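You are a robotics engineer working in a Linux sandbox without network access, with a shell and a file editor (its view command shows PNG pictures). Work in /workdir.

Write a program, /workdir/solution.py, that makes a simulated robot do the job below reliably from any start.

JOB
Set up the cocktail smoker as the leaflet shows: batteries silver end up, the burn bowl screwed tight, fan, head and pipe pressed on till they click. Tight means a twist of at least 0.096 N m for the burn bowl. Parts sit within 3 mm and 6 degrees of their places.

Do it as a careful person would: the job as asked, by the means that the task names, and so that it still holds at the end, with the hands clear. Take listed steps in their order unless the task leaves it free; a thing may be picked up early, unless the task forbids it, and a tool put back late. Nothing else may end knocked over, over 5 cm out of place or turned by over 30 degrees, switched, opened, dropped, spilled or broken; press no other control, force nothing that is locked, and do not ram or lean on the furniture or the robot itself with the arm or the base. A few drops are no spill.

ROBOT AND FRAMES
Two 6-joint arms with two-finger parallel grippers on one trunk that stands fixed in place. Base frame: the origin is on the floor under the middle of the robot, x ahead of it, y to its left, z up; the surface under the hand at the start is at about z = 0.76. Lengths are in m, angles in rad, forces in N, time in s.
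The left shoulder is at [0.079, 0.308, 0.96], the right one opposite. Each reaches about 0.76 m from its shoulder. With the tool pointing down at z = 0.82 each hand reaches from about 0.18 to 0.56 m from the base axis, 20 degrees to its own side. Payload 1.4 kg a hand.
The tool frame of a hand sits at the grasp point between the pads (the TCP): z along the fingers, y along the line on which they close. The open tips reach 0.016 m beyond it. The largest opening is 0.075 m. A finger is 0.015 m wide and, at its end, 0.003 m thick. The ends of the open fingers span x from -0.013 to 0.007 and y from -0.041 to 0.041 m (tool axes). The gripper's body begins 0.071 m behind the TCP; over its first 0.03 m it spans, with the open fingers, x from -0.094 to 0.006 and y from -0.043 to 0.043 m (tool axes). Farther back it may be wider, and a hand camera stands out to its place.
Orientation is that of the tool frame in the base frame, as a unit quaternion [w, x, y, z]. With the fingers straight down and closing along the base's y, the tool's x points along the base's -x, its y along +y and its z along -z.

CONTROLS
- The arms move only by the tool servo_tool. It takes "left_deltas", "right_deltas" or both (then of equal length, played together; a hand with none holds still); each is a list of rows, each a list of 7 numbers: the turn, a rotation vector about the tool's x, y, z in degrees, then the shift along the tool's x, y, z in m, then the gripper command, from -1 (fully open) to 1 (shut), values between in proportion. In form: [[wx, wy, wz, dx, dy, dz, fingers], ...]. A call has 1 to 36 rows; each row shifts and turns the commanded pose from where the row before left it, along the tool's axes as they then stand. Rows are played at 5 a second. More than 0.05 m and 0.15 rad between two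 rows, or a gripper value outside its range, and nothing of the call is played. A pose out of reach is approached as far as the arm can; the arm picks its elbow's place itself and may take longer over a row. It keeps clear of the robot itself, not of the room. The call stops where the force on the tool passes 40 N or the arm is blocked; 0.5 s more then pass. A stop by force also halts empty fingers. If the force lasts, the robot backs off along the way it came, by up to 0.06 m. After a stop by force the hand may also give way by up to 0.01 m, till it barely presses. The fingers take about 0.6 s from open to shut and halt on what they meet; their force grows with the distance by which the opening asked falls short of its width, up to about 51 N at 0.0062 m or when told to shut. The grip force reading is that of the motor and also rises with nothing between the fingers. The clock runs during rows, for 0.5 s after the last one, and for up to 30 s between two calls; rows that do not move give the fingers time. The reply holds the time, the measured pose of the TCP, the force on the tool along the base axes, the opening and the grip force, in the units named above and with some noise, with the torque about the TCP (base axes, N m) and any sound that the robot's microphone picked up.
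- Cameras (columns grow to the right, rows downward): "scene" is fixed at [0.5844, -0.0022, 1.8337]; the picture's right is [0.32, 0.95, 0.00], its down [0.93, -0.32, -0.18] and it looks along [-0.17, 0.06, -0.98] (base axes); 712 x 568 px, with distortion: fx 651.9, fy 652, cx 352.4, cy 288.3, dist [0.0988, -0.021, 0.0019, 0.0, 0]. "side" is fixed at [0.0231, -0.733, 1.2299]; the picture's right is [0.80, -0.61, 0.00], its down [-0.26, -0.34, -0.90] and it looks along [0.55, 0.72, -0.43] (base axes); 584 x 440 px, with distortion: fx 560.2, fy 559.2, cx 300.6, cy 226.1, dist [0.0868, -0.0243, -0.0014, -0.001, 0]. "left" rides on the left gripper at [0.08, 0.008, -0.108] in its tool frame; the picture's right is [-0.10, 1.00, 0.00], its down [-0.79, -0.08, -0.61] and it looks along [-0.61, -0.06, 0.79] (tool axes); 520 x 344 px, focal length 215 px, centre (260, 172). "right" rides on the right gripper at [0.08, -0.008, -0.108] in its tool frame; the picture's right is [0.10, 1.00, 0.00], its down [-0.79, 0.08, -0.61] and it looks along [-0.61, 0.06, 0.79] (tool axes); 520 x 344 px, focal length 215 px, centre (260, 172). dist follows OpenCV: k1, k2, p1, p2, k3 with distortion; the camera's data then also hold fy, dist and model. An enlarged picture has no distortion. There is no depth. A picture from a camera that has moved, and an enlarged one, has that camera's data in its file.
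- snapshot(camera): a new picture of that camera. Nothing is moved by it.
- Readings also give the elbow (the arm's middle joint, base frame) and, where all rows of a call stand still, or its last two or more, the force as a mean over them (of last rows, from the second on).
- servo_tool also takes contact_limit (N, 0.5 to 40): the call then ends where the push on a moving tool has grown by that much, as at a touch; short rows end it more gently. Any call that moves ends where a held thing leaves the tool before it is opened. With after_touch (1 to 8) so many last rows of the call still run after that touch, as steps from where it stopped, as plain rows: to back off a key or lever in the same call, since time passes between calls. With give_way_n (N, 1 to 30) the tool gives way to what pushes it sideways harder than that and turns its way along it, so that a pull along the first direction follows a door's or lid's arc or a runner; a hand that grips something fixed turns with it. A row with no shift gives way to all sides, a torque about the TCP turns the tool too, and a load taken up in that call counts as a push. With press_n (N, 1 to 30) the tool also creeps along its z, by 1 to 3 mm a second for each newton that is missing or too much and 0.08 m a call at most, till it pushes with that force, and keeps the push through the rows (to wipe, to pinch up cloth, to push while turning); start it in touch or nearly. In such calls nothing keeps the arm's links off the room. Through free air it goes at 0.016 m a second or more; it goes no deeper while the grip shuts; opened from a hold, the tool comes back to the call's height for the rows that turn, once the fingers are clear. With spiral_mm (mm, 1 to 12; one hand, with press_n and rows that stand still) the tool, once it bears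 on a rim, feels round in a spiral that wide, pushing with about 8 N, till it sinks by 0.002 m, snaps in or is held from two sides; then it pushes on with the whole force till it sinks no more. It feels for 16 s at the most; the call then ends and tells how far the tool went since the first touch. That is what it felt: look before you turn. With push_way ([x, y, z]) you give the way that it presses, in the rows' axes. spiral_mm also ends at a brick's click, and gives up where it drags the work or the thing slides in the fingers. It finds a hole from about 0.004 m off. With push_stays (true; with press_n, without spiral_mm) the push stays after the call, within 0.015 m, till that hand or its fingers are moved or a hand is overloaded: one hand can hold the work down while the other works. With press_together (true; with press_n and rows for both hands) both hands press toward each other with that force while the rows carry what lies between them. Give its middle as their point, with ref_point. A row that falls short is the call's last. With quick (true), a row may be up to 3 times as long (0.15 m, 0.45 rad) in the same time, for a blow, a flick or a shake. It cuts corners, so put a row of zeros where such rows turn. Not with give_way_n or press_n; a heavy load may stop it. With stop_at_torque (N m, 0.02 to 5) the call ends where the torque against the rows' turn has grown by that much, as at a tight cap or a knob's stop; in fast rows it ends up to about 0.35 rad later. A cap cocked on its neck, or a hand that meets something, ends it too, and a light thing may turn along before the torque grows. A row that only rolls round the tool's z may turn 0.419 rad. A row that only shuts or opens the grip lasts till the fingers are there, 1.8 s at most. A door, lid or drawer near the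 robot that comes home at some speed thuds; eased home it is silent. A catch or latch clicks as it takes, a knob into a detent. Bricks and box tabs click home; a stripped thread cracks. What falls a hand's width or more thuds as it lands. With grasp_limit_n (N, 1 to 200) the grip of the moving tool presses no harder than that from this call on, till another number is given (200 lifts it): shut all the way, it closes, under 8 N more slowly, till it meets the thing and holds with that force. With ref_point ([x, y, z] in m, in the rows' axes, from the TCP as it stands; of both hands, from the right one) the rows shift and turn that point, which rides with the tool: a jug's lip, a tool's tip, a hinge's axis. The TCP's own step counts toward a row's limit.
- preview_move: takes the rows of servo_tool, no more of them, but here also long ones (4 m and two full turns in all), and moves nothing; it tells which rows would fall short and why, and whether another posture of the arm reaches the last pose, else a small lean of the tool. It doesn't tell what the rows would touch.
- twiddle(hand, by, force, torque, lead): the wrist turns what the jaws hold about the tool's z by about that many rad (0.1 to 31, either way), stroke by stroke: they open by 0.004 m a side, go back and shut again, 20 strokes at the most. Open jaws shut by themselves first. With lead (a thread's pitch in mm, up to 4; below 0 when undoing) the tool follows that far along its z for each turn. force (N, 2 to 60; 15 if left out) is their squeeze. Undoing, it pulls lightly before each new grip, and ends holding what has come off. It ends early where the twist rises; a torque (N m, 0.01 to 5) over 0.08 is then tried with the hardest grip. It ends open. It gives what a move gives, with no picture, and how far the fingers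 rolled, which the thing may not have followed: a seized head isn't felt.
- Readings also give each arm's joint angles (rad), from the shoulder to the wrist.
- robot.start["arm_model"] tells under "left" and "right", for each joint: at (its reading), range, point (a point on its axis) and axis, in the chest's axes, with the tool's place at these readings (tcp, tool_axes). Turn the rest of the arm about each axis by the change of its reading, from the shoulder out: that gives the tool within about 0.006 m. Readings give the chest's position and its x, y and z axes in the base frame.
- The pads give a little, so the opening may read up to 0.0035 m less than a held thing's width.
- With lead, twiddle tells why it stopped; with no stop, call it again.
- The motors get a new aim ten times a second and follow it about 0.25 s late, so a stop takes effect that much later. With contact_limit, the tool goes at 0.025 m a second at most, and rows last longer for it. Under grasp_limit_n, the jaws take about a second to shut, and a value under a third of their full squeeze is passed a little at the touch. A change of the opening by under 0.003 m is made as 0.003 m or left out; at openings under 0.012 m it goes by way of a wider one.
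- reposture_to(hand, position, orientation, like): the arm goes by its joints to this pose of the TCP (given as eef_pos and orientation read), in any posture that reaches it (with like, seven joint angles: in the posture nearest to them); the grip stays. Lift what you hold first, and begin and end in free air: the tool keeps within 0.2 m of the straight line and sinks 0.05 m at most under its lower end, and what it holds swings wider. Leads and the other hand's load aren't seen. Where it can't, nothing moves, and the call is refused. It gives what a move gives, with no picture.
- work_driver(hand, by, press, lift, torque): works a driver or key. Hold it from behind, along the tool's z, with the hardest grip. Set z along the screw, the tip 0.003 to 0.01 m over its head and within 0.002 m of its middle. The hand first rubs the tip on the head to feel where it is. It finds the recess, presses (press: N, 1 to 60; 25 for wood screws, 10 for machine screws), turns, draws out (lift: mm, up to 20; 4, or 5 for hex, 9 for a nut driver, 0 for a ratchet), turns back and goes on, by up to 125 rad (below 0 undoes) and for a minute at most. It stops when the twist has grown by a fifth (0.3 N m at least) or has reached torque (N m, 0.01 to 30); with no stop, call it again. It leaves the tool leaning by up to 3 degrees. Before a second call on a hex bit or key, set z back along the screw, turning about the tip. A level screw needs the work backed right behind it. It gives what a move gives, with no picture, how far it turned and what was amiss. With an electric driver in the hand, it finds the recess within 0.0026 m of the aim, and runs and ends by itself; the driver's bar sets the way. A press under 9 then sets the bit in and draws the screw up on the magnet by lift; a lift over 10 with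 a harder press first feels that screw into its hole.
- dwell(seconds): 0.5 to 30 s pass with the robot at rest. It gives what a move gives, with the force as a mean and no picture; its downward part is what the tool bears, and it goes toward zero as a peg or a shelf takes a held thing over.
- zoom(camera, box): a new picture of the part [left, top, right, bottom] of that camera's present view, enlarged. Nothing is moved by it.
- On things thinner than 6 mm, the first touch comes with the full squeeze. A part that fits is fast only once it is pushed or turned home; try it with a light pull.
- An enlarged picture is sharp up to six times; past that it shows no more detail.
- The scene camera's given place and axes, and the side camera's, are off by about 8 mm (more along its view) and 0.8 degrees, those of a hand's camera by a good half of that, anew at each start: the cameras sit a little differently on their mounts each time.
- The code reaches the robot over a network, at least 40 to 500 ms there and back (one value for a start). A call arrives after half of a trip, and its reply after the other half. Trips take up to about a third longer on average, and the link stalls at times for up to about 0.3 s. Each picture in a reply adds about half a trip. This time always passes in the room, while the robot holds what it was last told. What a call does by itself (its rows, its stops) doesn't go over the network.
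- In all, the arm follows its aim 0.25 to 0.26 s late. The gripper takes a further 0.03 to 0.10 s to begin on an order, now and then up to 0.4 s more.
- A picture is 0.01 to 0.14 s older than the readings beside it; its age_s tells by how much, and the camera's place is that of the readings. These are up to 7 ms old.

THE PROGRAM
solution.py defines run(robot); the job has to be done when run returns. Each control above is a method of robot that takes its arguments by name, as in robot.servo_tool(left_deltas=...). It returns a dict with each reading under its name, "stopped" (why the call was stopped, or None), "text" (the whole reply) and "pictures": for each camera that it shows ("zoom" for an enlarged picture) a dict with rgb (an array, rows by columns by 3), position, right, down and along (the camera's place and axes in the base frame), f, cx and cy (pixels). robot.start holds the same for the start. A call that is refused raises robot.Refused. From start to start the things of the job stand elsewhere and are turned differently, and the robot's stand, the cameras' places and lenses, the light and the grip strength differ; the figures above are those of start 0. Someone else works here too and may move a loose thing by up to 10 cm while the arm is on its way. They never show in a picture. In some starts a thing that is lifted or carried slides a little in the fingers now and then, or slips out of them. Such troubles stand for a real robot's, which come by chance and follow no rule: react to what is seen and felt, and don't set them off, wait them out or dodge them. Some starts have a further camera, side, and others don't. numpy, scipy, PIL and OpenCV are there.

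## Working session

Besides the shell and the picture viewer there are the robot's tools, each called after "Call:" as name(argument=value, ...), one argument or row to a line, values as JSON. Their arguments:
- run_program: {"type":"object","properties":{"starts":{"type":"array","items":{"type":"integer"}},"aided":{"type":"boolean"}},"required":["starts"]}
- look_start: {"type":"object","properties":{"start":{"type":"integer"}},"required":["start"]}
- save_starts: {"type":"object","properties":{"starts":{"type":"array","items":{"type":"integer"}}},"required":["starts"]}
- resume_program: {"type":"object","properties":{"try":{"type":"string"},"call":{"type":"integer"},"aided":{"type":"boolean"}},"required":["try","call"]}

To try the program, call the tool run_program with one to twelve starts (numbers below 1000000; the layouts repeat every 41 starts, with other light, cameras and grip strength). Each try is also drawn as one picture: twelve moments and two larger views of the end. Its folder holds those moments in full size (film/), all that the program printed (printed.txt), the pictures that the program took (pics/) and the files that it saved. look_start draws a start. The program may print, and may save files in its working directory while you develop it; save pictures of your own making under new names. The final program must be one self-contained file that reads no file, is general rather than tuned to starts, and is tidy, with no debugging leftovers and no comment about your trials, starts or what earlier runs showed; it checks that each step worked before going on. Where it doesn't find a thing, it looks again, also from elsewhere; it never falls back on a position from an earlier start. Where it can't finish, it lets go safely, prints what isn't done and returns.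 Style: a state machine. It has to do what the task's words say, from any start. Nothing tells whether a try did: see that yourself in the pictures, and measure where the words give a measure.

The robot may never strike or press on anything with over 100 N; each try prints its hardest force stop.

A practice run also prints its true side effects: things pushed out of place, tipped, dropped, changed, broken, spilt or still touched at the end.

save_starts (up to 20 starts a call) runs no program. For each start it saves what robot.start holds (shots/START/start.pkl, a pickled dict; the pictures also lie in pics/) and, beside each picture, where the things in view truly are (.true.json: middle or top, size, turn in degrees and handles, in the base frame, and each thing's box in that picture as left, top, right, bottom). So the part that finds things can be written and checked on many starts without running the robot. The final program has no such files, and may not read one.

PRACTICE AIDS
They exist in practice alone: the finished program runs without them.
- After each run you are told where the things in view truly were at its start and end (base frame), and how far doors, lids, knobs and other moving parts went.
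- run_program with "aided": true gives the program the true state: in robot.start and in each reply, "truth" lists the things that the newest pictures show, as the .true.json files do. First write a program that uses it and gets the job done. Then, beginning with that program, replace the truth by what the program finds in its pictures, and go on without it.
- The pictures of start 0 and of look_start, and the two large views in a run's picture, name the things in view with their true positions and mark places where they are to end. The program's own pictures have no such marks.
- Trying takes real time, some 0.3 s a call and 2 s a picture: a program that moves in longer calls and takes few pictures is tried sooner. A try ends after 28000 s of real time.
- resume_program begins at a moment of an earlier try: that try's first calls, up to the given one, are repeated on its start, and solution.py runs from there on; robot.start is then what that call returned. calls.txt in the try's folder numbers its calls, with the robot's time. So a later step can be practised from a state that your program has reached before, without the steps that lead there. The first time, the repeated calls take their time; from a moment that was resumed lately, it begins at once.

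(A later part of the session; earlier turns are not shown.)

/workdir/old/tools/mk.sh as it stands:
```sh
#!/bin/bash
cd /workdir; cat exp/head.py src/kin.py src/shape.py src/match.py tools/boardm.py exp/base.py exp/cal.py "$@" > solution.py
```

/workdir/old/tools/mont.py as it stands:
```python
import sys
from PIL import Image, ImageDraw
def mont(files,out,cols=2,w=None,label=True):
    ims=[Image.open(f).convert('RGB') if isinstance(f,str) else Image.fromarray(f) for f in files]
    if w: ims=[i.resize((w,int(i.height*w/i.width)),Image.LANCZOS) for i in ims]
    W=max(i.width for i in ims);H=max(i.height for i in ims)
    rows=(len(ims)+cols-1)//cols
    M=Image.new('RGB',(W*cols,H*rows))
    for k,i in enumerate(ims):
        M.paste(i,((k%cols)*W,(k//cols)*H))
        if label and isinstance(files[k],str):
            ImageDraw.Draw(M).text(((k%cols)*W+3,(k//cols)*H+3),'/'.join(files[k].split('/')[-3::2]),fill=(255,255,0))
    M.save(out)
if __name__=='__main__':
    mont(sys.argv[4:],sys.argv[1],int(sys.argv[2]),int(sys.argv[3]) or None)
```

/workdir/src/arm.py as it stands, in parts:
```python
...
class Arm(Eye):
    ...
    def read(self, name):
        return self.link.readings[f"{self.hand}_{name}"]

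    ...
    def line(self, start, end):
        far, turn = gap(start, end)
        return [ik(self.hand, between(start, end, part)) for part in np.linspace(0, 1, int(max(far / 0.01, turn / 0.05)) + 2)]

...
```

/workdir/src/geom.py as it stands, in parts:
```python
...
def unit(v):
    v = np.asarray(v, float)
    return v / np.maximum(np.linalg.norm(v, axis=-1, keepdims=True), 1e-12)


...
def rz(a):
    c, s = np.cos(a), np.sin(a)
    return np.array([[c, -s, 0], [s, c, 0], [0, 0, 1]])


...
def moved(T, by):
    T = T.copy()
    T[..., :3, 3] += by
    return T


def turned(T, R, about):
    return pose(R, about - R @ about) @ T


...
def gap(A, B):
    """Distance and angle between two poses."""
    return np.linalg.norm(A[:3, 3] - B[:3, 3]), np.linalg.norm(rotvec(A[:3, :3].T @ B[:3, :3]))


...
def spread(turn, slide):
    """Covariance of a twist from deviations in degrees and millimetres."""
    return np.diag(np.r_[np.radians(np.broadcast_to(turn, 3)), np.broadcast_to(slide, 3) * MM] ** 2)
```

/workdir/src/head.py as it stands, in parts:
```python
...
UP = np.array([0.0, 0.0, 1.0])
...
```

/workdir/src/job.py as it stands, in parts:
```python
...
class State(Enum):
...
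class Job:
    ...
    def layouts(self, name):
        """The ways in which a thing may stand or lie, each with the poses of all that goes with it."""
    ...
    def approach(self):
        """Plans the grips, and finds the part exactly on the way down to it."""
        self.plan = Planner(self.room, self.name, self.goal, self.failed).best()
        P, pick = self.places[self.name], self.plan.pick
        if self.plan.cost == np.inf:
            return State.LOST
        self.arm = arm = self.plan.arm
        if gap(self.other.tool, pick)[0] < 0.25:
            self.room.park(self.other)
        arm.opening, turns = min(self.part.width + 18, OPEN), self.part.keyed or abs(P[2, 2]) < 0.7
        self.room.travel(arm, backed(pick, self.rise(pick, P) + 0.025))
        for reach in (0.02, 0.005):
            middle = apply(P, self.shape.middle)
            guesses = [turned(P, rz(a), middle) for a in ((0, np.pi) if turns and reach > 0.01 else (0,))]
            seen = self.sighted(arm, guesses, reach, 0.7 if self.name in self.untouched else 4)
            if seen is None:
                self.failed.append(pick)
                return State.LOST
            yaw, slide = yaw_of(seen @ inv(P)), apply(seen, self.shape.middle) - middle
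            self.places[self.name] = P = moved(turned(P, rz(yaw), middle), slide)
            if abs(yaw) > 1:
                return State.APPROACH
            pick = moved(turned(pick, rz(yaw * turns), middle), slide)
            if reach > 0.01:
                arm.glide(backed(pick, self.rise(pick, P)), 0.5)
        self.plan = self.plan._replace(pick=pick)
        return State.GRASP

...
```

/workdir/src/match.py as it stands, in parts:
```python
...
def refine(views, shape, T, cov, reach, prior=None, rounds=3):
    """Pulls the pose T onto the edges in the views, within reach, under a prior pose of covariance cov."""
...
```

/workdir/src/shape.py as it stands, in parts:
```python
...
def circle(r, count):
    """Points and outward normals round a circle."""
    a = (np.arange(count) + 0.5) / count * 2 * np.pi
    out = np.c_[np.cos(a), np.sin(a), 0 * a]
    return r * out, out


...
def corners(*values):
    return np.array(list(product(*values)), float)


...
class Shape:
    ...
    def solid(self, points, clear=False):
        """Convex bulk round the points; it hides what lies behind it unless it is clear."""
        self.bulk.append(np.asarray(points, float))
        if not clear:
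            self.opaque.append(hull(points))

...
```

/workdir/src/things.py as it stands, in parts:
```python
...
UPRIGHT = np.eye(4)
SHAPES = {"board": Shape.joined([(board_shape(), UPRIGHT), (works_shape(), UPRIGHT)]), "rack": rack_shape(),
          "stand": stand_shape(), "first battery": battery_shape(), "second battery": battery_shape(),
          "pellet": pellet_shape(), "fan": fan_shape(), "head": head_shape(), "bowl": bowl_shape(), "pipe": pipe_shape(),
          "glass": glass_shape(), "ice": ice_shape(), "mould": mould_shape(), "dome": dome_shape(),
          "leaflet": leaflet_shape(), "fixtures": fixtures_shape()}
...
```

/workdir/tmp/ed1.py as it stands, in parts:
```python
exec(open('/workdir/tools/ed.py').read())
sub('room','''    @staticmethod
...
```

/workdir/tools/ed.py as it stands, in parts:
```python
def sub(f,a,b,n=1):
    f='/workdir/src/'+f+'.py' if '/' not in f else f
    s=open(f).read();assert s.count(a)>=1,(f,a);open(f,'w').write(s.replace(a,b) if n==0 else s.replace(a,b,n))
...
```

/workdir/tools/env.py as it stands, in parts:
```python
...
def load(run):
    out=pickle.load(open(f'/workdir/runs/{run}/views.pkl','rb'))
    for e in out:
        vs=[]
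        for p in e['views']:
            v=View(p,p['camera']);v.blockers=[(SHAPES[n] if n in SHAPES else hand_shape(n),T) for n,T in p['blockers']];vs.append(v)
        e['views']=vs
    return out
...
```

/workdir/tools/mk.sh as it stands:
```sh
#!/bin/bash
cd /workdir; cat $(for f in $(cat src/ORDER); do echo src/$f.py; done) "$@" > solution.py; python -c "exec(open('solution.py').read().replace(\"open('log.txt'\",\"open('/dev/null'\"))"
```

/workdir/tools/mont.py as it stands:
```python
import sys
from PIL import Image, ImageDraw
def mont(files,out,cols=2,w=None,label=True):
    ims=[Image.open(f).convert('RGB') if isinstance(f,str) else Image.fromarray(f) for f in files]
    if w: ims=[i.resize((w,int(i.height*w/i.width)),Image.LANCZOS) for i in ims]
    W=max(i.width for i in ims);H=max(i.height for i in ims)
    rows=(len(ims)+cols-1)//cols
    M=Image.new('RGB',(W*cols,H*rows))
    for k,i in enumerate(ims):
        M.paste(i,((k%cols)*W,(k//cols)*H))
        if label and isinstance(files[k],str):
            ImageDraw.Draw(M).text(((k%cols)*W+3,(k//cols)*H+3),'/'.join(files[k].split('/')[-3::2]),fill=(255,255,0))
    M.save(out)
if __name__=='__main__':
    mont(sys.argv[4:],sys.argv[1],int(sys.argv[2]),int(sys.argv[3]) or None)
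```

View /workdir/tmp/a.png

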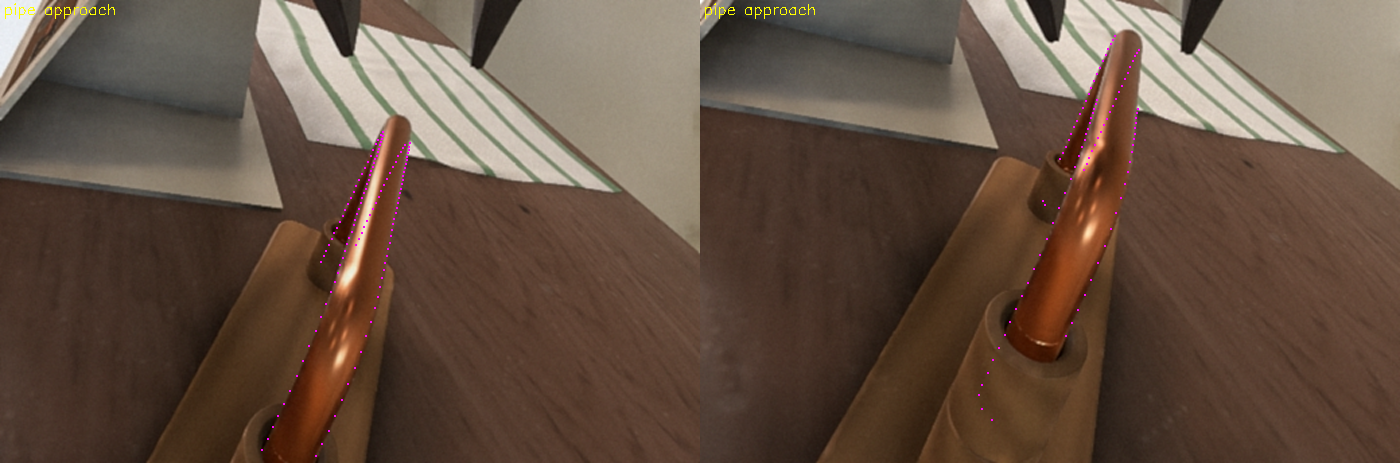

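```bash
cd /workdir && cat src/shape.py src/match.py
```

```text
# ---------------------------------------------------------------- edge models, built in millimetres

PLAIN, WARM, BLUE, GREY = (0, 0, 0), (1, 0, -1), (-1, 0, 1), (-1, -0.3, 0.3)
GOLD, LIGHT, SHADE = (0.4, 0.6, -1), (1, 0.5, -0.5), (-1, -0.8, -0.6)


def circle(r, count):
    """Points and outward normals round a circle."""
    a = (np.arange(count) + 0.5) / count * 2 * np.pi
    out = np.c_[np.cos(a), np.sin(a), 0 * a]
    return r * out, out


def oblong(a, b, corner, count):
    """Points and outward normals round a rectangle of half sides a, b; count per side and per corner."""
    points, normals = [], []
    for k, (u, v, n) in enumerate([(a, b, count[1]), (b, a, count[0])] * 2):
        along = ((np.arange(n) + 0.5) / n * 2 - 1) * (v - corner)
        arc = circle(1, 4 * count[2])[1][:count[2]]
        at = np.vstack([np.c_[np.full(n, u), along, np.zeros(n)], [u - corner, v - corner, 0] + corner * arc])
        points.append(at @ rz(k * np.pi / 2).T)
        normals.append(np.vstack([np.tile([1.0, 0, 0], (n, 1)), arc]) @ rz(k * np.pi / 2).T)
    return np.vstack(points), np.vstack(normals)


def corners(*values):
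    return np.array(list(product(*values)), float)


def hull(points):
    """Face planes, in metres, of the convex solid round points in millimetres."""
    return np.unique(np.round(ConvexHull(np.asarray(points) * MM).equations, 6), axis=0)


class Shape:
    """The edges that a camera can see of a thing, and the convex solids that make up its bulk.

    An edge's tint is the mix of log red, green and blue that is higher on its inner side than on its outer.
    """

    def __init__(self):
        self.edges, self.opaque, self.bulk = [], [], []

    def crease(self, points, outer, inner, mode, tint=PLAIN, fillet=0.0):
        """Edge between two faces. It counts where "any" face shows, "both" do, or one alone ("outline")."""
        outer, inner = (np.broadcast_to(unit(face), points.shape) for face in (outer, inner))
        tangent, middle = unit(np.cross(outer, inner)), outer + inner
        core = points - fillet * middle / (1 + dots(outer, inner))[:, None]

        def seen(eye):
            ray = unit(eye - points)
            a, b = dots(outer, ray), dots(inner, ray)
            normal, outline = unit(np.cross(tangent, ray)), a * b < 0
            normal *= np.sign(dots(normal, np.where(outline[:, None], middle, outer - inner)))[:, None]
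            shows = {"any": np.maximum(a, b) > 0.03, "both": np.minimum(a, b) > 0.05, "outline": outline}[mode]
            return core + fillet * np.where(outline[:, None], normal, unit(middle)), normal, shows

        self.edges.append((seen, tint))

    def rim(self, loop, at, slopes, mode, tint=PLAIN, fillet=0.0):
        """Level edge along a loop; slopes are its faces' normals, in degrees above the outward level."""
        points, out = loop
        self.crease(points + at, *(np.cos(s) * out + np.sin(s) * UP for s in np.radians(slopes)), mode, tint, fillet)

    def uprights(self, x, a, b, heights, tint, fillet=0.0):
        for sx, sy in product((1, -1), repeat=2):
            self.crease(corners([x + sx * a], [sy * b], heights), [sx, 0, 0], [0, sy, 0], "outline", tint, fillet)

    def wire(self, points, tangent, outward, tint=PLAIN):
        """Edge that is always part of the outline."""
        def seen(eye):
            normal = unit(np.cross(tangent, eye - points))
            return points, normal * np.sign(normal @ outward)[:, None], np.ones(len(points), bool)

        self.edges.append((seen, tint))

    def lathe(self, x, r, z, tint=PLAIN, slope=0.0):
        """Outline of a turned surface about the upright at x, with radii r at heights z."""
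        r, z, slope = (np.tile(v, 2) for v in np.broadcast_arrays(r, z, slope))
        side = np.repeat([1, -1], len(z) // 2)

        def seen(eye):
            c = (r - np.tan(slope) * (eye[2] - z)) / max(np.hypot(eye[0] - x, eye[1]), 1e-9)
            a = np.arctan2(eye[1], eye[0] - x) + side * np.arccos(np.clip(c, -1, 1))
            normal = np.c_[np.cos(a) * np.cos(slope), np.sin(a) * np.cos(slope), np.sin(slope)]
            return np.c_[x + r * np.cos(a), r * np.sin(a), z], normal, np.abs(c) < 0.97

        self.edges.append((seen, tint))

    def tube(self, line, r, count, tint):
        """Round tube along a polyline."""
        for a, b in zip(line, line[1:]):
            self.solid(np.vstack([end + corners(*[(-0.8 * r, 0.8 * r)] * 3) for end in (a, b)]), clear=True)
        length = np.r_[0, np.cumsum(np.linalg.norm(np.diff(line, axis=0), axis=1))]
        centre = np.array([np.interp(np.linspace(1, length[-1] - 1, count), length, v) for v in line.T]).T
        centre, tangent = np.tile(centre, (2, 1)), np.tile(unit(np.gradient(centre, axis=0)), (2, 1))
        side = np.repeat([1, -1], count)[:, None]

        def seen(eye):
            ray = eye - centre
            across = ray - tangent * dots(ray, tangent)[:, None]
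            c = np.minimum(r / np.linalg.norm(across, axis=1), 1)[:, None]
            normal = unit(across) * c + unit(np.cross(tangent, across)) * side * np.sqrt(1 - c * c)
            return centre + r * normal, normal, np.abs(dots(unit(ray), tangent)) < 0.93

        self.edges.append((seen, tint))

    def ball(self, centre, r, count):
        def seen(eye):
            w = unit(eye - centre)
            u = unit(np.cross(w, [0.3, 0.5, 0.1]))
            c = r / np.linalg.norm(eye - centre)
            normal = circle(1, count)[0] @ [u, np.cross(w, u), w] * np.sqrt(1 - c * c) + c * w
            return centre + r * normal, normal, np.ones(count, bool)

        self.edges.append((seen, PLAIN))
        self.solid(centre + r * np.vstack([circle(np.cos(a), 12)[0] + np.sin(a) * UP for a in np.linspace(-1.4, 1.4, 7)]))

    def solid(self, points, clear=False):
        """Convex bulk round the points; it hides what lies behind it unless it is clear."""
        self.bulk.append(np.asarray(points, float))
        if not clear:
            self.opaque.append(hull(points))

    def prism(self, points, at, z0, z1, clear=False):
        self.solid(np.vstack([points + [*at, z0], points + [*at, z1]]), clear)

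    def plate(self, a, b, corner, height, fillet, count):
        """Wooden plate with round corners."""
        loop = oblong(a, b, corner, count)
        self.rim(loop, (0, 0, height), (0, 90), "outline", WARM, fillet)
        self.rim(loop, (0, 0, 0), (0, -90), "outline", WARM, fillet)
        self.prism(oblong(a - 1, b - 1, corner, (2, 2, 2))[0], (0, 0), 2, height - 1.5)

    def boss(self, x, r, z0, z1, tint, count=28):
        """Upright cylinder that stands on a face."""
        self.lathe(x, r, np.linspace(z0 + 1, z1 - 1, 10), tint)
        self.rim(circle(r, count), (x, 0, z1), (0, 90), "outline", tint)
        self.rim(circle(r, count), (x, 0, z1), (0, 90), "both")
        self.rim(circle(r, count), (x, 0, z0), (0, 90), "both", tint)
        self.prism(circle(r, 16)[0], (x, 0), z0, z1)

    @staticmethod
    def joined(members):
        """One shape made of several, each given with its pose."""
        whole = Shape()
        for shape, T in members:
            at = pose(T[:3, :3], T[:3, 3] / MM)

            def carry(seen, at=at):
                def carried(eye):
                    points, normals, shows = seen(apply(inv(at), eye))
                    return apply(at, points), normals @ at[:3, :3].T, shows
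                return carried

            whole.edges += [(carry(seen), tint) for seen, tint in shape.edges]
            whole.opaque += [planes @ inv(T) for planes in shape.opaque]
            whole.bulk += [apply(at, points) for points in shape.bulk]
        return whole

    @cached_property
    def points(self):
        """Corners of the bulk in metres."""
        return np.vstack(self.bulk) * MM

    @cached_property
    def box(self):
        return np.array([self.points.min(0), self.points.max(0)])

    @cached_property
    def middle(self):
        return self.box.mean(0)

    @cached_property
    def hulls(self):
        return [hull(points) for points in self.bulk]

    def distance(self, points, most):
        """How near the points come to the bulk, up to most."""
        points = points[np.maximum(self.box[0] - points, points - self.box[1]).max(1) < most]
        if len(points):
            most = min(most, *((points @ planes[:, :3].T + planes[:, 3]).max(1).min() for planes in self.hulls))
        return most

    def hides(self, eye, points, margin):
        hidden = np.zeros(len(points), bool)
        for planes in self.opaque:
            start = planes[:, :3] @ eye + planes[:, 3] - margin
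            rate = (points - eye) @ planes[:, :3].T
            t = -start / np.where(np.abs(rate) < 1e-12, 1e-12, rate)
            hidden |= np.where(rate < 0, t, 0).max(1) < np.where(rate >= 0, t, 1).min(1).clip(None, 1)
        return hidden

    def outline(self, eye):
        """Edge points in metres, their normals across the line of sight, whether each shows, and their tints."""
        parts = [seen(eye / MM) for seen, _ in self.edges]
        points, normals, shows = (np.concatenate(x) for x in zip(*parts))
        shows[shows] = ~self.hides(eye, points[shows] * MM, -0.4 * MM)
        tints = np.repeat([tint for _, tint in self.edges], [len(part[0]) for part in parts], axis=0)
        return points * MM, normals, shows, tints


# ---------------------------------------------------------------- fitting edge models to pictures

Trace = namedtuple("Trace", "pixels normals slopes tints scale")
Fit = namedtuple("Fit", "pose cov support count misfit")


def camera_pose(picture):
    u, _, vt = np.linalg.svd(np.c_[picture["right"], picture["down"], picture["along"]])
    return pose(u @ vt, picture["position"])


class View:
    """A picture without distortion, the pose of its camera, and the shapes known to block it."""

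    def __init__(self, picture, camera):
        self.rgb = picture["rgb"].astype(np.float32)
        self.f, self.centre = picture["f"], np.array([picture["cx"], picture["cy"]]) - 0.5
        self.size = np.array(self.rgb.shape[1::-1])
        self.camera, self.blockers, self.maps = camera, [], {}

    @property
    def eye(self):
        return self.camera[:3, 3]

    def project(self, points):
        c = apply(inv(self.camera), points)
        return self.centre + self.f * c[..., :2] / np.maximum(c[..., 2:], 1e-3)

    def ray(self, pixel):
        return unit(self.camera[:3, :3] @ [*(pixel - self.centre) / self.f, 1])

    def inside(self, pixels, border=2):
        return ((pixels >= border) & (pixels <= self.size - 1 - border)).all(-1)

    def colours(self, pixels):
        flat = np.asarray(pixels, np.float32).reshape(len(pixels), -1, 2)
        got = cv2.remap(self.rgb, flat, None, cv2.INTER_LINEAR, borderMode=cv2.BORDER_REPLICATE)
        return got.reshape(*np.shape(pixels)[:-1], 3)

    def trace(self, shape, T, border=2, blocked=True):
        """Pixels and picture normals of the shape's visible edges, and how a twist of T shifts them."""
        points, normals, shows, tints = shape.outline(apply(inv(T), self.eye))
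        C = inv(self.camera) @ T
        c = apply(C, points)
        pixels = self.centre + self.f * c[:, :2] / np.maximum(c[:, 2:], 1e-3)
        shows &= (c[:, 2] > 0.02) & self.inside(pixels, border)
        for blocker, B in self.blockers if blocked else ():
            if blocker is not shape:
                shows[shows] = ~blocker.hides(apply(inv(B), self.eye), apply(inv(B) @ T, points[shows]), 0.3 * MM)
        points, normals, scale = points[shows], normals[shows], self.f / c[shows, 2]
        across = (normals @ C[:3, :3].T)[:, :2]
        slopes = np.c_[np.cross(points, normals), normals] * (scale / np.linalg.norm(across, axis=1))[:, None]
        return Trace(pixels[shows], unit(across), slopes, tints[shows], scale)

    def edges_near(self, trace, reach):
        """For each traced point, the offsets along its normal of the four best colour steps, and their weights."""
        steps = np.arange(-reach - 3, reach + 4)
        along = np.c_[-trace.normals[:, 1], trace.normals[:, 0]]
        line = trace.pixels[:, None] + steps[:, None] * trace.normals[:, None]
        colour = np.mean([self.colours(line + k * along[:, None]) for k in (-2, -1, 0, 1, 2)], 0)
        slope = ndimage.gaussian_filter1d(colour, 1.0, 1, order=1)
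        contrast = slope / (ndimage.gaussian_filter1d(colour, 2.0, 1) + 25)
        size, weight = np.linalg.norm(slope, axis=2), np.linalg.norm(contrast, axis=2)
        weight = weight ** 2 / (weight ** 2 + 0.04 ** 2) * (0.5 + 0.5 * weight / (weight + 0.15))
        weight *= np.where(dots(contrast, trace.tints[:, None]) > 0, 0.15, 1.0)
        a, b, c = size[:, 2:-4], size[:, 3:-3], size[:, 4:-2]
        weight = np.where((b > a) & (b >= c) & self.inside(line[:, 3:-3]), weight[:, 3:-3], 0)
        offset = steps[3:-3] + np.clip(0.5 * (a - c) / np.minimum(a - 2 * b + c, -1e-6), -0.5, 0.5)
        best = np.argsort(-weight, 1)[:, :4]
        return np.take_along_axis(offset, best, 1), np.take_along_axis(weight, best, 1)

    def responses(self, tint, shrink):
        """How well each place of the shrunk picture suits an edge of this tint, for each of 16 directions."""
        if (tint, shrink) not in self.maps:
            small = cv2.resize(self.rgb, None, fx=1 / shrink, fy=1 / shrink, interpolation=cv2.INTER_AREA)
            small = np.log(cv2.GaussianBlur(small, (0, 0), 0.7) + 25)
            gx, gy = (cv2.Sobel(small, cv2.CV_32F, *d) / 8 for d in ((1, 0), (0, 1)))
            if any(tint):
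                gx, gy = (-(g @ np.float32(unit(tint)))[..., None] for g in (gx, gy))
            total = (gx ** 2 + gy ** 2).sum(2)
            strength, maps = np.sqrt(total) / (np.sqrt(total) + 0.04), []
            for a in np.arange(16) * np.pi / 8:
                g = np.float32(np.cos(a)) * gx + np.float32(np.sin(a)) * gy
                power = ((np.maximum(g, 0) if any(tint) else g) ** 2).sum(2)
                fit = cv2.dilate((power / (total + 1e-9)) ** 3 * strength, np.ones((3, 3), np.uint8))
                maps.append(np.uint8(255 * cv2.GaussianBlur(fit, (0, 0), 1.0)))
            self.maps[tint, shrink] = np.array(maps)
        return self.maps[tint, shrink]


def sweep(view, shape, poses, reach, grain, best=4, grounded=None):
    """The best few distinct poses among those given, each slid by up to reach across the picture in steps of grain.

    They swing round the camera; or, given a function that sets a pose on its ground or refuses it, they slide level.
    """
    found, level = [], grounded is not None
    if not poses:
        return found
    scale = view.f / max(np.median([apply(inv(view.camera), T[:3, 3])[2] for T in poses]), 0.05)
    shrink = max(int(round(grain * scale)), 1)
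    n = int(reach * scale / shrink) + 1
    for T in poses:
        trace = view.trace(shape, T, -n * shrink, blocked=len(poses) < 30)
        if len(trace.pixels) < 12:
            continue
        cells = np.round((trace.pixels + 0.5) / shrink - 0.5).astype(int)
        bins = np.round(np.arctan2(trace.normals[:, 1], trace.normals[:, 0]) * 8 / np.pi).astype(int) % 16
        score = np.zeros((2 * n + 1, 2 * n + 1), np.int32)
        for (u, v), b, tint in zip(cells.tolist(), bins, trace.tints.tolist()):
            top, left = max(n - v, 0), max(n - u, 0)
            part = view.responses(tuple(tint), shrink)[b, v - n + top:max(v + n + 1, 0), u - n + left:max(u + n + 1, 0)]
            score[top:top + part.shape[0], left:left + part.shape[1]] += part
        middle = apply(T, shape.middle)
        pixel = view.project(middle) if level else trace.pixels.mean(0)
        for _ in range(2):
            v, u = np.unravel_index(score.argmax(), score.shape)
            ray = view.ray(pixel + shrink * np.array([u - n, v - n]))
            if not level:
                found.append((score[v, u] / len(bins), turned(T, rot(np.cross(view.ray(pixel), ray)), view.eye)))
            elif ray[2] < -0.05:
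                found.append((score[v, u] / len(bins), moved(T, view.eye + ray * (middle - view.eye)[2] / ray[2] - middle)))
            score[max(v - 4, 0):v + 5, max(u - 4, 0):u + 5] = 0
    tried, kept = [], []
    for _, T in sorted(found, key=lambda x: -x[0]):
        if len(kept) < best and all(gap(T, K)[0] > 3 * grain or gap(T, K)[1] > 0.2 for K in tried):
            S = grounded(T) if level else T
            if S is not None:
                tried.append(T)
                kept.append(S)
    return kept


def refine(views, shape, T, cov, reach, prior=None, rounds=3):
    """Pulls the pose T onto the edges in the views, within reach, under a prior pose of covariance cov."""
    prior, stiffness = T if prior is None else prior, np.linalg.inv(cov)
    for k in range(rounds):
        found = []
        for view in views:
            trace = view.trace(shape, T)
            if len(trace.pixels):
                span = max(reach * np.median(trace.scale) / 2 ** k, 3.0)
                offset, weight = view.edges_near(trace, int(min(span * 1.3, 45)) + 1)
                found.append((trace.slopes, offset, weight, np.full((len(offset), 1), span / 2)))
        if sum(len(f[0]) for f in found) < 12:
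            return Fit(T, cov, 0.0, 0, 0.0)
        slopes, offsets, weights, widths = map(np.concatenate, zip(*found))
        drift, x = untwist(inv(prior) @ T), np.zeros(6)
        for step in range(12):
            width = np.maximum(widths * 0.85 ** step, 0.8)
            likely = weights * np.exp(-0.5 * ((offsets - (slopes @ x)[:, None]) / width) ** 2)
            share = likely / (likely.sum(1, keepdims=True) + 0.08) / (2 * width) ** 2
            info = slopes.T @ (slopes * share.sum(1, keepdims=True))
            x = np.linalg.solve(info + stiffness, slopes.T @ (share * offsets).sum(1) - stiffness @ drift)
        T = T @ twist(x)
    support = (np.minimum(weights * 2, 1) * np.exp(-0.5 * ((offsets - (slopes @ x)[:, None]) / 1.2) ** 2)).max(1)
    drift = untwist(inv(prior) @ T)
    return Fit(T, np.linalg.inv(info + stiffness), support.mean(), len(support), np.sqrt(drift @ stiffness @ drift))


def best_fit(fits):
    return max(fits, key=lambda fit: fit.support, default=Fit(np.eye(4), np.eye(6), 0.0, 0, 0.0))


def mosaic(tiles):
    """One picture from enlarged parts of the same camera's view."""
    f = np.mean([tile["f"] for tile in tiles])
    spans = np.array([[(np.array(corner) - [t["cx"], t["cy"]]) * f / t["f"] for corner in ((0, 0), t["rgb"].shape[1::-1])]
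                      for t in tiles])
    centre = -spans[:, 0].min(0)
    size = tuple(int(v) for v in spans[:, 1].max(0) + centre)
    rgb = np.zeros((size[1], size[0], 3), np.uint8)
    for tile, span in zip(tiles, spans):
        k = f / tile["f"]
        warp = np.c_[k * np.eye(2), span[0] + centre + (k - 1) / 2]
        cv2.warpAffine(tile["rgb"], warp, size, rgb, cv2.INTER_LINEAR, cv2.BORDER_TRANSPARENT)
    return {"rgb": rgb, "f": f, "cx": centre[0], "cy": centre[1]}
```

```bash
cd /workdir && cat src/things.py
```

```text
# ---------------------------------------------------------------- the things; origins lie in the middle of the foot

UNIT_X, UNIT_TOP, RING_X, DECK, MOTOR_X, MOTOR_TOP = 82, 73.7, -62, 18.6, 94, 80.5
CELL_X, CELL_Y, SOCKET_X, STUD_X, LID = 62.6, 10.2, -24.5, 18, 29.3
RACK_TOP, LEG_X, BAR_Z, SHORT_LEG = 14, 61, 78, 34


def board_shape():
    s = Shape()
    s.plate(135, 72, 18, DECK, 3, (30, 16, 4))
    s.rim(oblong(38.1, 27.2, 2.5, (18, 13, 0)), (UNIT_X, 0, DECK), (0, 90), "both", GREY)
    s.uprights(UNIT_X, 38.1, 27.2, np.linspace(DECK + 3, UNIT_TOP - 3, 16), GREY, 2)
    s.prism(corners((-37.6, 37.6), (-26.8, 26.8), [0]), (UNIT_X, 0), 0, UNIT_TOP - 0.4)
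    for r, out, count in ((51.1, 0, 60), (25.5, 180, 40)):
        s.rim(circle(r, count), (RING_X, 0, DECK), (out, 90), "both", GREY)
        s.rim(circle(r, count), (RING_X, 0, 25.1), (out, 90), "outline", GREY, 3.5)
    return s


def works_shape():
    """What shows of the motor unit's top until the head is on."""
    s = Shape()
    s.rim(oblong(38.1, 27.2, 2.5, (18, 13, 0)), (UNIT_X, 0, UNIT_TOP), (0, 90), "outline", GREY, 2)
    s.rim(oblong(31.8, 20.2, 1, (18, 13, 0)), (UNIT_X, 0, 79.5), (20, 90), "outline", GREY)
    for xs, ys in (((-33, 33), (19.5, 22)), ((-33, 33), (-22, -19.5)), ((30.5, 33), (-22, 22)), ((-33, -30.5), (-22, 22))):
        s.prism(corners(xs, ys, [0]), (UNIT_X, 0), 70, 78.8)
    s.rim(circle(9.1, 28), (MOTOR_X, 0, MOTOR_TOP), (0, 90), "any")
    s.lathe(MOTOR_X, 2.47, np.linspace(82, 89, 5))
    s.prism(circle(2.5, 8)[0], (MOTOR_X, 0), 70, 90.5)
    for y in (CELL_Y, -CELL_Y):
        s.rim(circle(9.6, 20), (CELL_X, y, 76.4), (0, 90), "any", (1, 1, 1))
    return s


def rack_shape():
    s = Shape()
    s.plate(80, 26, 8, RACK_TOP, 2.5, (24, 8, 2))
    for x in (-52, 0):
        s.rim(circle(10.5, 16), (x, 0, 28), (0, 90), "any")
        s.prism(circle(10, 12)[0], (x, 0), RACK_TOP, 28)
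    return s


def stand_shape():
    """The pipe's holder, in the pipe's axes."""
    s = Shape()
    s.plate(86, 28, 8, RACK_TOP, 2.5, (24, 8, 2))
    for x, top in ((LEG_X, 28), (-LEG_X, 28 + SHORT_LEG)):
        s.lathe(x, 8.6, np.arange(RACK_TOP + 2, top, 4))
        s.prism(circle(8.6, 12)[0], (x, 0), RACK_TOP, top)
    return s


def battery_shape():
    s = Shape()
    s.lathe(0, 7.1, np.linspace(2, 32, 18), BLUE)
    s.lathe(0, 7.1, np.linspace(34.5, 47, 8))
    s.rim(circle(7.1, 24), (0, 0, 33.4), (-5, 5), "both", WARM)
    s.rim(circle(7.1, 24), (0, 0, 48.2), (0, 90), "any", fillet=0.1)
    s.rim(circle(7.1, 24), (0, 0, 0), (0, -90), "outline", BLUE, 0.3)
    s.rim(circle(2.4, 10), (0, 0, 50.1), (0, 90), "outline", fillet=0.3)
    s.prism(circle(7.1, 16)[0], (0, 0), 0, 48.2)
    return s


def pellet_shape():
    s = Shape()
    s.lathe(0, 7.55, np.linspace(2, 28, 16))
    s.rim(circle(7.55, 28), (0, 0, 29.7), (0, 90), "outline", fillet=1.3)
    s.rim(circle(7.55, 28), (0, 0, 0), (0, -90), "outline", fillet=1.3)
    s.prism(circle(7.2, 16)[0], (0, 0), 0.5, 29.5)
    return s


def fan_shape():
    s = Shape()
    s.rim(circle(16, 44), (0, 0, 0), (0, -90), "outline", WARM, 0.3)
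    s.rim(circle(16, 44), (0, 0, 2), (0, 90), "outline", WARM, 0.3)
    s.rim(circle(5, 22), (0, 0, 13.8), (0, 90), "outline", LIGHT, 0.5)
    s.prism(circle(16, 20)[0], (0, 0), 0, 2)
    s.prism(circle(4.7, 10)[0], (0, 0), 0, 13.5)
    turns = np.array([rz(k * np.pi / 5) for k in range(10)])

    def all_round(points):
        return np.vstack([np.broadcast_to(points, (4, 3)) @ R.T for R in turns])

    for side in (1, -1):
        top, end = corners(np.linspace(7.5, 15, 4), [0.69 * side], [12.8]), corners([16.1], [0.69 * side], (3.5, 6, 9, 11.5))
        s.crease(all_round(top), all_round([0, side, 0]), UP, "any", LIGHT)
        s.crease(all_round(end), all_round([1, 0, 0]), all_round([0, side, 0]), "outline")
    for R in turns:
        s.prism(corners((0, 16.1), (-0.69, 0.69), [0]) @ R.T, (0, 0), 0, 12.8)
    return s


def head_shape():
    s = Shape()
    s.rim(oblong(38, 27, 1, (20, 14, 0)), (0, 0, 0), (0, -90), "outline", GREY)
    s.uprights(0, 38, 27, np.linspace(2, 23, 8), GREY)
    s.rim(oblong(36.9, 26.1, 3, (20, 14, 0)), (0, 0, LID), (0, 90), "outline", GREY, 3.3)
    s.solid(np.vstack([corners((-38, 38), (-27, 27), (0, 24)), corners((-34, 34), (-23, 23), [LID - 0.3])]))
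    s.boss(SOCKET_X, 9, LID, 44.8, WARM)
    s.lathe(STUD_X, 4.8, np.linspace(LID + 1, 35.5, 4), GOLD)
    s.rim(circle(4.05, 16), (STUD_X, 0, 38.1), (30, 90), "outline", GOLD)
    s.rim(circle(4.8, 16), (STUD_X, 0, LID), (0, 90), "both", GOLD)
    s.prism(circle(4.2, 12)[0], (STUD_X, 0), LID, 38.1)
    return s


def bowl_shape():
    s = Shape()
    s.lathe(0, 13.45, np.linspace(13, 25, 12), GOLD)
    s.lathe(0, np.linspace(10.1, 11.2, 6), np.linspace(1, 10.5, 6), GOLD)
    s.rim(circle(13.45, 36), (0, 0, 26.1), (0, 90), "outline", GOLD)
    s.rim(circle(13.45, 18), (0, 0, 26.1), (0, 90), "both")
    s.rim(circle(13.45, 36), (0, 0, 11.8), (0, -90), "outline")
    s.rim(circle(10.05, 28), (0, 0, 0), (0, -90), "outline", GOLD)
    s.rim(circle(11.1, 32), (0, 0, 26.1), (135, 90), "any")
    s.prism(circle(13.45, 18)[0], (0, 0), 11.8, 26.1)
    s.prism(circle(10, 14)[0], (0, 0), 0, 11.8)
    return s


def pipe_shape():
    s = Shape()
    a = np.linspace(0, np.pi / 2, 7)
    bend = np.c_[LEG_X - 20 + 20 * np.cos(a), 0 * a, BAR_Z - 20 + 20 * np.sin(a)]
    s.tube(np.vstack([[LEG_X, 0, 0], bend, bend[::-1] * [-1, 1, 1], [-LEG_X, 0, SHORT_LEG]]), 4.95, 80, WARM)
    for x, z in ((LEG_X, 0), (-LEG_X, SHORT_LEG)):
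        s.rim(circle(4.95, 12), (x, 0, z), (0, -90), "outline", WARM, 0.5)
    return s


def glass_shape():
    s = Shape()
    s.rim(circle(29.1, 48), (0, 0, 64), (0, 90), "any", SHADE)
    s.rim(circle(27, 48), (0, 0, 64), (180, 90), "any", SHADE)
    s.lathe(0, np.linspace(25.6, 28.9, 16), np.linspace(3, 61, 16), slope=-0.058)
    s.rim(circle(25.4, 30), (0, 0, 0), (-4, -90), "outline")
    s.solid(np.vstack([circle(25.4, 16)[0], circle(29.1, 16)[0] + 64 * UP]), clear=True)
    return s


def ice_shape():
    s = Shape()
    s.ball(20 * UP, 20, 48)
    return s


def mould_shape():
    s = Shape()
    s.rim(circle(22, 40), (0, 0, 9.8), (0, 90), "outline", BLUE)
    s.rim(circle(22, 40), (0, 0, 9.8), (0, 90), "both")
    s.rim(circle(22, 40), (0, 0, 0), (0, -90), "outline", BLUE)
    s.lathe(0, 22, np.linspace(1, 9, 4), BLUE)
    s.prism(circle(22, 20)[0], (0, 0), 0, 9.8)
    return s


def dome_shape():
    s = Shape()
    a = np.linspace(0.08, 1.25, 12)
    r, z = 54.8 * np.cos(a), 65.5 + 47 * np.sin(a)
    s.lathe(0, 54.8, np.linspace(3, 65, 14))
    s.lathe(0, r, z, slope=np.arctan2(54.8 * np.sin(a), 47 * np.cos(a)))
    s.rim(circle(54.8, 40), (0, 0, 0), (0, -90), "outline")
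    s.boss(0, 12, 110, 130, WARM)
    s.rim(circle(7.2, 20), (0, 0, 130), (135, 90), "any")
    s.solid(np.vstack([circle(55, 16)[0]] + [circle(u, 16)[0] + v * UP for u, v in zip(r[::3], z[::3])]), clear=True)
    return s


def leaflet_shape():
    """Only its bulk, in the board's axes: it stands behind the board like a tent."""
    s = Shape()
    s.solid(np.vstack([corners((-222, 224), (92, 250), [0]), corners((-222, 224), (155, 190), [295])]))
    return s


def fixtures_shape():
    """Bulk of the robot's base plate and of what stands to the right of the table, in the base frame."""
    s = Shape()
    for block in (((-200, 190), (-480, 480), (0, 855)), ((-500, 350), (-900, -470), (0, 930)),
                  ((350, 1200), (-900, -540), (0, 930))):
        s.solid(corners(*block), clear=True)
    return s


def finger_shape(width):
    """The outlines of both fingers as the hand's own camera sees them, in tool axes."""
    s = Shape()
    outer = np.array([[6, 1.61, 14.8], [6.45, 6.22, -12.75], [6.9, 8.6, -19.6], [7.45, 17.9, -42.6]])
    inner = np.array([[-8.1, 0, 14.8], [-17.5, 0, 4.7], [-29, 0, -12.6], [-59.2, 2.8, -42.6]])
    for side in (1, -1):
        for line, out in ((outer, side), (inner, -side)):
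            line = (line + [0, width / 2, 0]) * [1, side, 1]
            for a, b in zip(line, line[1:]):
                s.wire(np.linspace(a, b, 10)[1:-1], b - a, [0, out, 0])
        s.wire(corners([4.5], side * (width / 2 + np.array([0.4, 0.8, 1.2])), [15.8]), [0, 1, 0], [0.5, 0, 1])
    return s


def hand_blocks(width):
    """Corners of the blocks that make up a gripper opened to width: fingers, body, motor, camera and its stalk."""
    sections = [corners((back, 6.5), (0, thick), [z]) for z, back, thick in
                ((16, -6, 2), (5, -17, 3.5), (-13, -29, 6.3), (-43, -59, 18), (-66, -90, 30))]
    blocks = [(np.stack([a, b], 1).reshape(8, 3) + [0, width / 2, 0]) * [1, side, 1]
              for side in (1, -1) for a, b in zip(sections, sections[1:])]
    return blocks + [corners((-94, 8), (-48, 48), (-66, -104)), corners((-90, -8), (-38, 38), (-104, -205)),
                     corners((76, 106), (-24, 24), (-102, -136)), corners((-10, 80), (-12, 12), (-112, -132))]


@lru_cache(None)
def hand_shape(width):
    s = Shape()
    for block in hand_blocks(width):
        s.solid(block, clear=block[:, 0].max() > 50)
    return s


def lying(radius, length):
    return shift(-length / 2, 0, radius) @ pose(ry(np.pi / 2))


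def capsized(height):
    return shift(0, 0, height) @ pose(ry(np.pi))


UPRIGHT = np.eye(4)
SHAPES = {"board": Shape.joined([(board_shape(), UPRIGHT), (works_shape(), UPRIGHT)]), "rack": rack_shape(),
          "stand": stand_shape(), "first battery": battery_shape(), "second battery": battery_shape(),
          "pellet": pellet_shape(), "fan": fan_shape(), "head": head_shape(), "bowl": bowl_shape(), "pipe": pipe_shape(),
          "glass": glass_shape(), "ice": ice_shape(), "mould": mould_shape(), "dome": dome_shape(),
          "leaflet": leaflet_shape(), "fixtures": fixtures_shape()}
HOLDERS = {"rack": {"first battery": shift(-52, 0, RACK_TOP), "second battery": shift(0, 0, RACK_TOP),
                    "pellet": shift(52, 0, RACK_TOP)},
           "stand": {"pipe": shift(0, 0, RACK_TOP)}, "mould": {"ice": shift(0, 0, 3)}}
TUMBLED = {"first battery": [lying(7.1, 50)], "second battery": [lying(7.1, 50)], "pellet": [lying(7.55, 30)],
           "fan": [capsized(13.8), lying(16, 13)], "bowl": [capsized(26.1), lying(13.45, 26)],
           "pipe": [shift(0, 40 * way, 4.95) @ pose(rx(way * np.pi / 2)) for way in (1, -1)]}
```

```bash
cd /workdir && cat tools/env.py; cat tools/ed.py; cat src/geom.py; ls runs | tail -30
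```

```text
import pickle,time,os,sys,json
for f in open('/workdir/src/ORDER').read().split():
    exec(compile(open('/workdir/src/'+f+'.py').read(),f+'.py','exec'))
sys.path.insert(0,'/workdir/tools')
from mont import mont
np.set_printoptions(precision=2,suppress=True,linewidth=200)
def draw(view,items,crop=None,size=None,pad=25):
    """items: (shape,T,colour)"""
    trs=[(view.trace(s,T),c) for s,T,c in items]
    im=np.uint8(np.clip(view.rgb,0,255));o=np.zeros(2);k=1
    if crop is not None:
        px=np.vstack([trs[i][0].pixels for i in crop])
        if len(px):
            c=(px.min(0)+px.max(0))/2;r=(px.max(0)-px.min(0)).max()/2+pad
            o=np.maximum(c-r,0).astype(int);e=(c+r).astype(int);im=im[o[1]:e[1],o[0]:e[0]]
    if size:
        k=size/max(im.shape[:2]);im=cv2.resize(im,None,fx=k,fy=k,interpolation=cv2.INTER_CUBIC if k>1 else cv2.INTER_AREA)
    im=np.ascontiguousarray(im)
    for t,c in trs:
        for p in t.pixels:
            q=np.round((p-o+.5)*k-.5).astype(int)
            if 0<=q[0]<im.shape[1]-1 and 0<=q[1]<im.shape[0]-1: im[q[1]:q[1]+2,q[0]:q[0]+2]=c
    return im
NAMES={'oak pellet':'pellet','rocks glass':'glass','ice ball':'ice','smoke dome':'dome','fan wheel':'fan','smoker head':'head','burn bowl':'bowl','smoke pipe':'pipe','ice mould':'mould','smoker board':'board','leaflet':'leaflet'}
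def true_poses(truth):
    out={};nb=0
    for t in truth:
        n=NAMES.get(t['name'])
        if t['name']=='battery': n=('first battery','second battery')[nb];nb+=1
        if t['name']=='parts holder': n='rack' if t['size'][2]<.04 else 'stand'
        if n is None or 'centre' not in t: continue
        out[n]=pose(rz(np.radians(t['yaw']+(180 if n=='stand' else 0))),[*t['centre'][:2],t['foot_top_z'][0]])
    if 'rack' not in out and 'pellet' in out: out['rack']=out['pellet']@shift(-52,0,-14)
    if 'stand' not in out and 'pipe' in out: out['stand']=out['pipe']@shift(0,0,-14)
    return out
def load(run):
    out=pickle.load(open(f'/workdir/runs/{run}/views.pkl','rb'))
    for e in out:
        vs=[]
        for p in e['views']:
            v=View(p,p['camera']);v.blockers=[(SHAPES[n] if n in SHAPES else hand_shape(n),T) for n,T in p['blockers']];vs.append(v)
        e['views']=vs
    return out
def show(entries,out='tmp/a.png',cols=3,size=520,pick=None):
    ims=[]
    for e in entries:
        for k,v in enumerate(e['views']):
            if pick is None or k in pick:
                im=draw(v,[(SHAPES[n] if n in SHAPES else finger_shape(n),T,c) for (n,T),c in zip(e['fits'],[(255,0,255),(0,255,0),(0,255,255)])],None,size)
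                im=np.ascontiguousarray(im[::-1,::-1]);cv2.putText(im,e['tag'],(3,14),0,.5,(255,255,0),1);ims.append(im)
    mont(ims,out,cols)
def per_edge(pairs,shape,label=''):
    """pairs: (view,T)"""
    import copy
    for k,e in enumerate(shape.edges):
        s=copy.copy(shape);s.edges=[e];sup=[];off=[];sup0=[]
        for v,T in pairs:
            b=v.blockers;v.blockers=[x for x in b if x[0] is not shape];t=v.trace(s,T);v.blockers=b
            if not len(t.pixels): continue
            o,w=v.edges_near(t,5);l=np.minimum(w*2,1)*np.exp(-.5*(o/1.2)**2);sup+=list(l.max(1))
            j=(w*np.exp(-.5*(o/3)**2)).argmax(1);i=np.arange(len(j));ok=w[i,j]>.2;off+=list((o[i,j]/t.scale*1e3)[ok])
            o,w=v.edges_near(t._replace(tints=t.tints*0),5);sup0+=list((np.minimum(w*2,1)*np.exp(-.5*(o/1.2)**2)).max(1))
        p=e[0](np.array([100,-200,200.]))[0]
        if sup: print(label,k,'z %.1f..%.1f x %.0f..%.0f'%(p[:,2].min(),p[:,2].max(),p[:,0].min(),p[:,0].max()),e[1],'n',len(sup),'sup %.2f plain %.2f'%(np.mean(sup),np.mean(sup0)),'off',np.percentile(off,[25,50,75]) if off else '')
def sub(f,a,b,n=1):
    f='/workdir/src/'+f+'.py' if '/' not in f else f
    s=open(f).read();assert s.count(a)>=1,(f,a);open(f,'w').write(s.replace(a,b) if n==0 else s.replace(a,b,n))
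def cut(f,a,b,new):
    f='/workdir/src/'+f+'.py' if '/' not in f else f
    s=open(f).read();i=s.index(a);j=s.index(b,i+1) if b else len(s);open(f,'w').write(s[:i]+new+s[j:])


# ---------------------------------------------------------------- poses

def unit(v):
    v = np.asarray(v, float)
    return v / np.maximum(np.linalg.norm(v, axis=-1, keepdims=True), 1e-12)


def dots(a, b):
    return (a * b).sum(-1)


def rot(v):
    return Rotation.from_rotvec(v).as_matrix()


def rotvec(R):
    return Rotation.from_matrix(R).as_rotvec()


def rx(a):
    c, s = np.cos(a), np.sin(a)
    return np.array([[1, 0, 0], [0, c, -s], [0, s, c]])


def ry(a):
    c, s = np.cos(a), np.sin(a)
    return np.array([[c, 0, s], [0, 1, 0], [-s, 0, c]])


def rz(a):
    c, s = np.cos(a), np.sin(a)
    return np.array([[c, -s, 0], [s, c, 0], [0, 0, 1]])


def pose(R=np.eye(3), p=(0, 0, 0)):
    T = np.eye(4)
    T[:3, :3], T[:3, 3] = R, p
    return T


def shift(x, y, z):
    """Pose from a shift in millimetres."""
    return pose(p=np.array([x, y, z]) * MM)


def inv(T):
    return pose(T[:3, :3].T, -T[:3, :3].T @ T[:3, 3])


def apply(T, p):
    return np.asarray(p) @ T[:3, :3].T + T[:3, 3]


def moved(T, by):
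    T = T.copy()
    T[..., :3, 3] += by
    return T


def turned(T, R, about):
    return pose(R, about - R @ about) @ T


def between(A, B, part):
    turn = rotvec(B[:3, :3] @ A[:3, :3].T)
    return pose(rot(turn * part) @ A[:3, :3], A[:3, 3] + (B[:3, 3] - A[:3, 3]) * part)


def gap(A, B):
    """Distance and angle between two poses."""
    return np.linalg.norm(A[:3, 3] - B[:3, 3]), np.linalg.norm(rotvec(A[:3, :3].T @ B[:3, :3]))


def yaw_of(T):
    return np.arctan2(T[1, 0] - T[0, 1], T[0, 0] + T[1, 1])


def twist(x):
    """Pose from a turn (first three) and a shift (last three)."""
    return pose(rot(x[:3]), x[3:])


def untwist(T):
    return np.r_[rotvec(T[:3, :3]), T[:3, 3]]


def adjoint(T):
    """Takes a twist in the axes of T to the axes in which T is given."""
    R = T[:3, :3]
    return np.block([[R, np.zeros((3, 3))], [np.cross(T[:3, 3], R.T).T, R]])


def spread(turn, slide):
    """Covariance of a twist from deviations in degrees and millimetres."""
    return np.diag(np.r_[np.radians(np.broadcast_to(turn, 3)), np.broadcast_to(slide, 3) * MM] ** 2)
007_start2
007_start3
007_start4
007_start5
007_start6
007_start7
007_start8
007_start9
008_start0
009_start0
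010_start0
010_start2
011_start2
012_start0
013_start0
013_start3
014_start0
015_start0
015_start2
016_start2
017_start2
018_start1
019_start1
020_start1
021_start1
022_start3
023_start4
024_start4
025_start4
025_start5
```

```bash
cd /workdir && cp -r src old/src_025 && cat > tmp/t7.py <<'EOF'
exec(open('/workdir/tools/env.py').read())
import glob
for run in ('022_start3','025_start4','025_start5'):
    out=[]
    for e in load(run):
        if e['tag'].startswith('pipe'):
            n,T=e['fits'][0]
            t=time.time()
            f=refine(e['views'],SHAPES[n],T,spread(2,4),0.002,rounds=4)
            out.append('%s %.2f/%d (%.1f) %.0fms'%(e['tag'][5:8],f.support,f.count,gap(T,f.pose)[0]*1e3,(time.time()-t)*1e3))
    print(run,*out,sep=' | ')
EOF
python tmp/t7.py
cat > tmp/e.py <<'EOF'
exec(open('/workdir/tools/ed.py').read())
sub('shape','''        """Round tube along a polyline."""
        for a, b in zip(line, line[1:]):
            self.solid(np.vstack([end + corners(*[(-0.8 * r, 0.8 * r)] * 3) for end in (a, b)]), clear=True)
''','''        """Round tube along a polyline in the plane of x and z."""
        for a, b in zip(line, line[1:]):
            ring = circle(r, 8)[0] @ [[0, 1, 0], np.cross(unit(b - a), [0, 1, 0]), UP]
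            self.solid(np.vstack([a + ring, b + ring]))
''')
EOF
python tmp/e.py; python tmp/t7.py
```

```text
022_start3 | app 0.74/100 (3.1) 15ms | app 0.76/97 (0.7) 14ms | han 0.73/137 (2.1) 15ms | han 0.71/128 (1.3) 15ms | ali 0.71/167 (5.5) 32ms | ali 0.68/173 (0.1) 28ms | app 0.49/153 (1.5) 17ms | app 0.56/154 (10.3) 17ms | app 0.67/162 (3.4) 17ms | app 0.56/154 (0.3) 17ms | han 0.59/110 (1.9) 14ms | han 0.60/122 (0.2) 15ms | ali 0.70/151 (0.5) 27ms | ali 0.71/142 (0.1) 27ms | che 0.69/165 (0.2) 27ms
025_start4 | app 0.84/113 (1.0) 15ms | app 0.86/114 (2.0) 15ms | han 0.72/135 (0.6) 16ms | han 0.75/125 (0.0) 16ms | ali 0.63/256 (0.2) 31ms | ali 0.68/256 (0.0) 31ms | ali 0.70/246 (0.0) 31ms | ali 0.69/245 (0.0) 31ms | che 0.73/214 (0.0) 29ms
025_start5 | app 0.56/126 (0.8) 17ms | app 0.44/97 (1.5) 15ms | han 0.94/109 (1.0) 15ms | han 0.84/123 (0.2) 16ms | ali 0.69/220 (0.2) 30ms | ali 0.65/218 (0.0) 30ms | ali 0.68/219 (0.1) 30ms | che 0.73/182 (0.4) 28ms
022_start3 | app 0.74/100 (3.1) 18ms | app 0.76/97 (0.7) 16ms | han 0.73/136 (2.1) 17ms | han 0.71/128 (1.3) 18ms | ali 0.73/161 (5.4) 32ms | ali 0.68/173 (0.1) 33ms | app 0.49/153 (1.5) 19ms | app 0.56/154 (10.3) 19ms | app 0.67/162 (3.4) 19ms | app 0.56/154 (0.3) 19ms | han 0.59/110 (1.9) 17ms | han 0.60/122 (0.2) 18ms | ali 0.71/146 (0.4) 32ms | ali 0.73/139 (0.2) 31ms | che 0.70/163 (0.2) 31ms
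025_start4 | app 0.86/110 (1.2) 16ms | app 0.90/107 (2.0) 16ms | han 0.72/135 (0.6) 18ms | han 0.75/125 (0.0) 17ms | ali 0.63/252 (0.3) 33ms | ali 0.69/252 (0.0) 33ms | ali 0.70/242 (0.0) 33ms | ali 0.70/241 (0.0) 33ms | che 0.73/209 (0.1) 32ms
025_start5 | app 0.63/109 (2.2) 17ms | app 0.52/76 (1.6) 14ms | han 0.94/109 (1.0) 17ms | han 0.84/123 (0.2) 17ms | ali 0.69/220 (0.2) 33ms | ali 0.65/218 (0.0) 33ms | ali 0.68/219 (0.1) 34ms | che 0.73/182 (0.4) 32ms
```

```bash
cd /workdir && cat > tmp/e.py <<'EOF'
exec(open('/workdir/tools/ed.py').read())
sub('job','''            self.places[self.name] = P = moved(turned(P, rz(yaw), middle), slide)
            if abs(yaw) > 1:
                return State.APPROACH
            pick = moved(turned(pick, rz(yaw * turns), middle), slide)
''','''            change = moved(turned(UPRIGHT, rz(yaw * turns), middle), slide)
            self.places.update({name: change @ self.places[name] for name in self.layouts(self.name)[0]})
            self.places[self.name] = P = moved(turned(P, rz(yaw), middle), slide)
            if abs(yaw) > 1:
                return State.APPROACH
            pick = change @ pick
''')
EOF
python tmp/e.py; tools/mk.sh exp/dev.py && timeout 550 python tools/mock.py 5 | tail -5
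```

```text
glass t=398 ('left', '2.3', '(-22 20)', '(-26 20)') None: approach grasp [ 0.4  -0.07  0.9 ] (53 45) 60 carry align insert release check 
ice t=431 ('left', '2.6', '(10 20)', '(-26 20)') None: approach grasp [ 0.4  -0.07  0.9 ] (53 45) 60 carry align insert release check 
dome t=462 ('left', '2.9', '(-2 30)', '(-26 30)') None: approach grasp [ 0.4  -0.07  0.9 ] (53 45) 60 carry align insert release check 
pipe t=496 ('right', '12.5', '(34 48)', '(-6 50)') ('(11 63)', '(-105 26)'): approach grasp hand_over [ 0.4 -0.2  1. ] (79 45) 60 carry align insert press release check The smoker is set up.
finish 582.9999999999992 217 cpu 47.173205614089966
```

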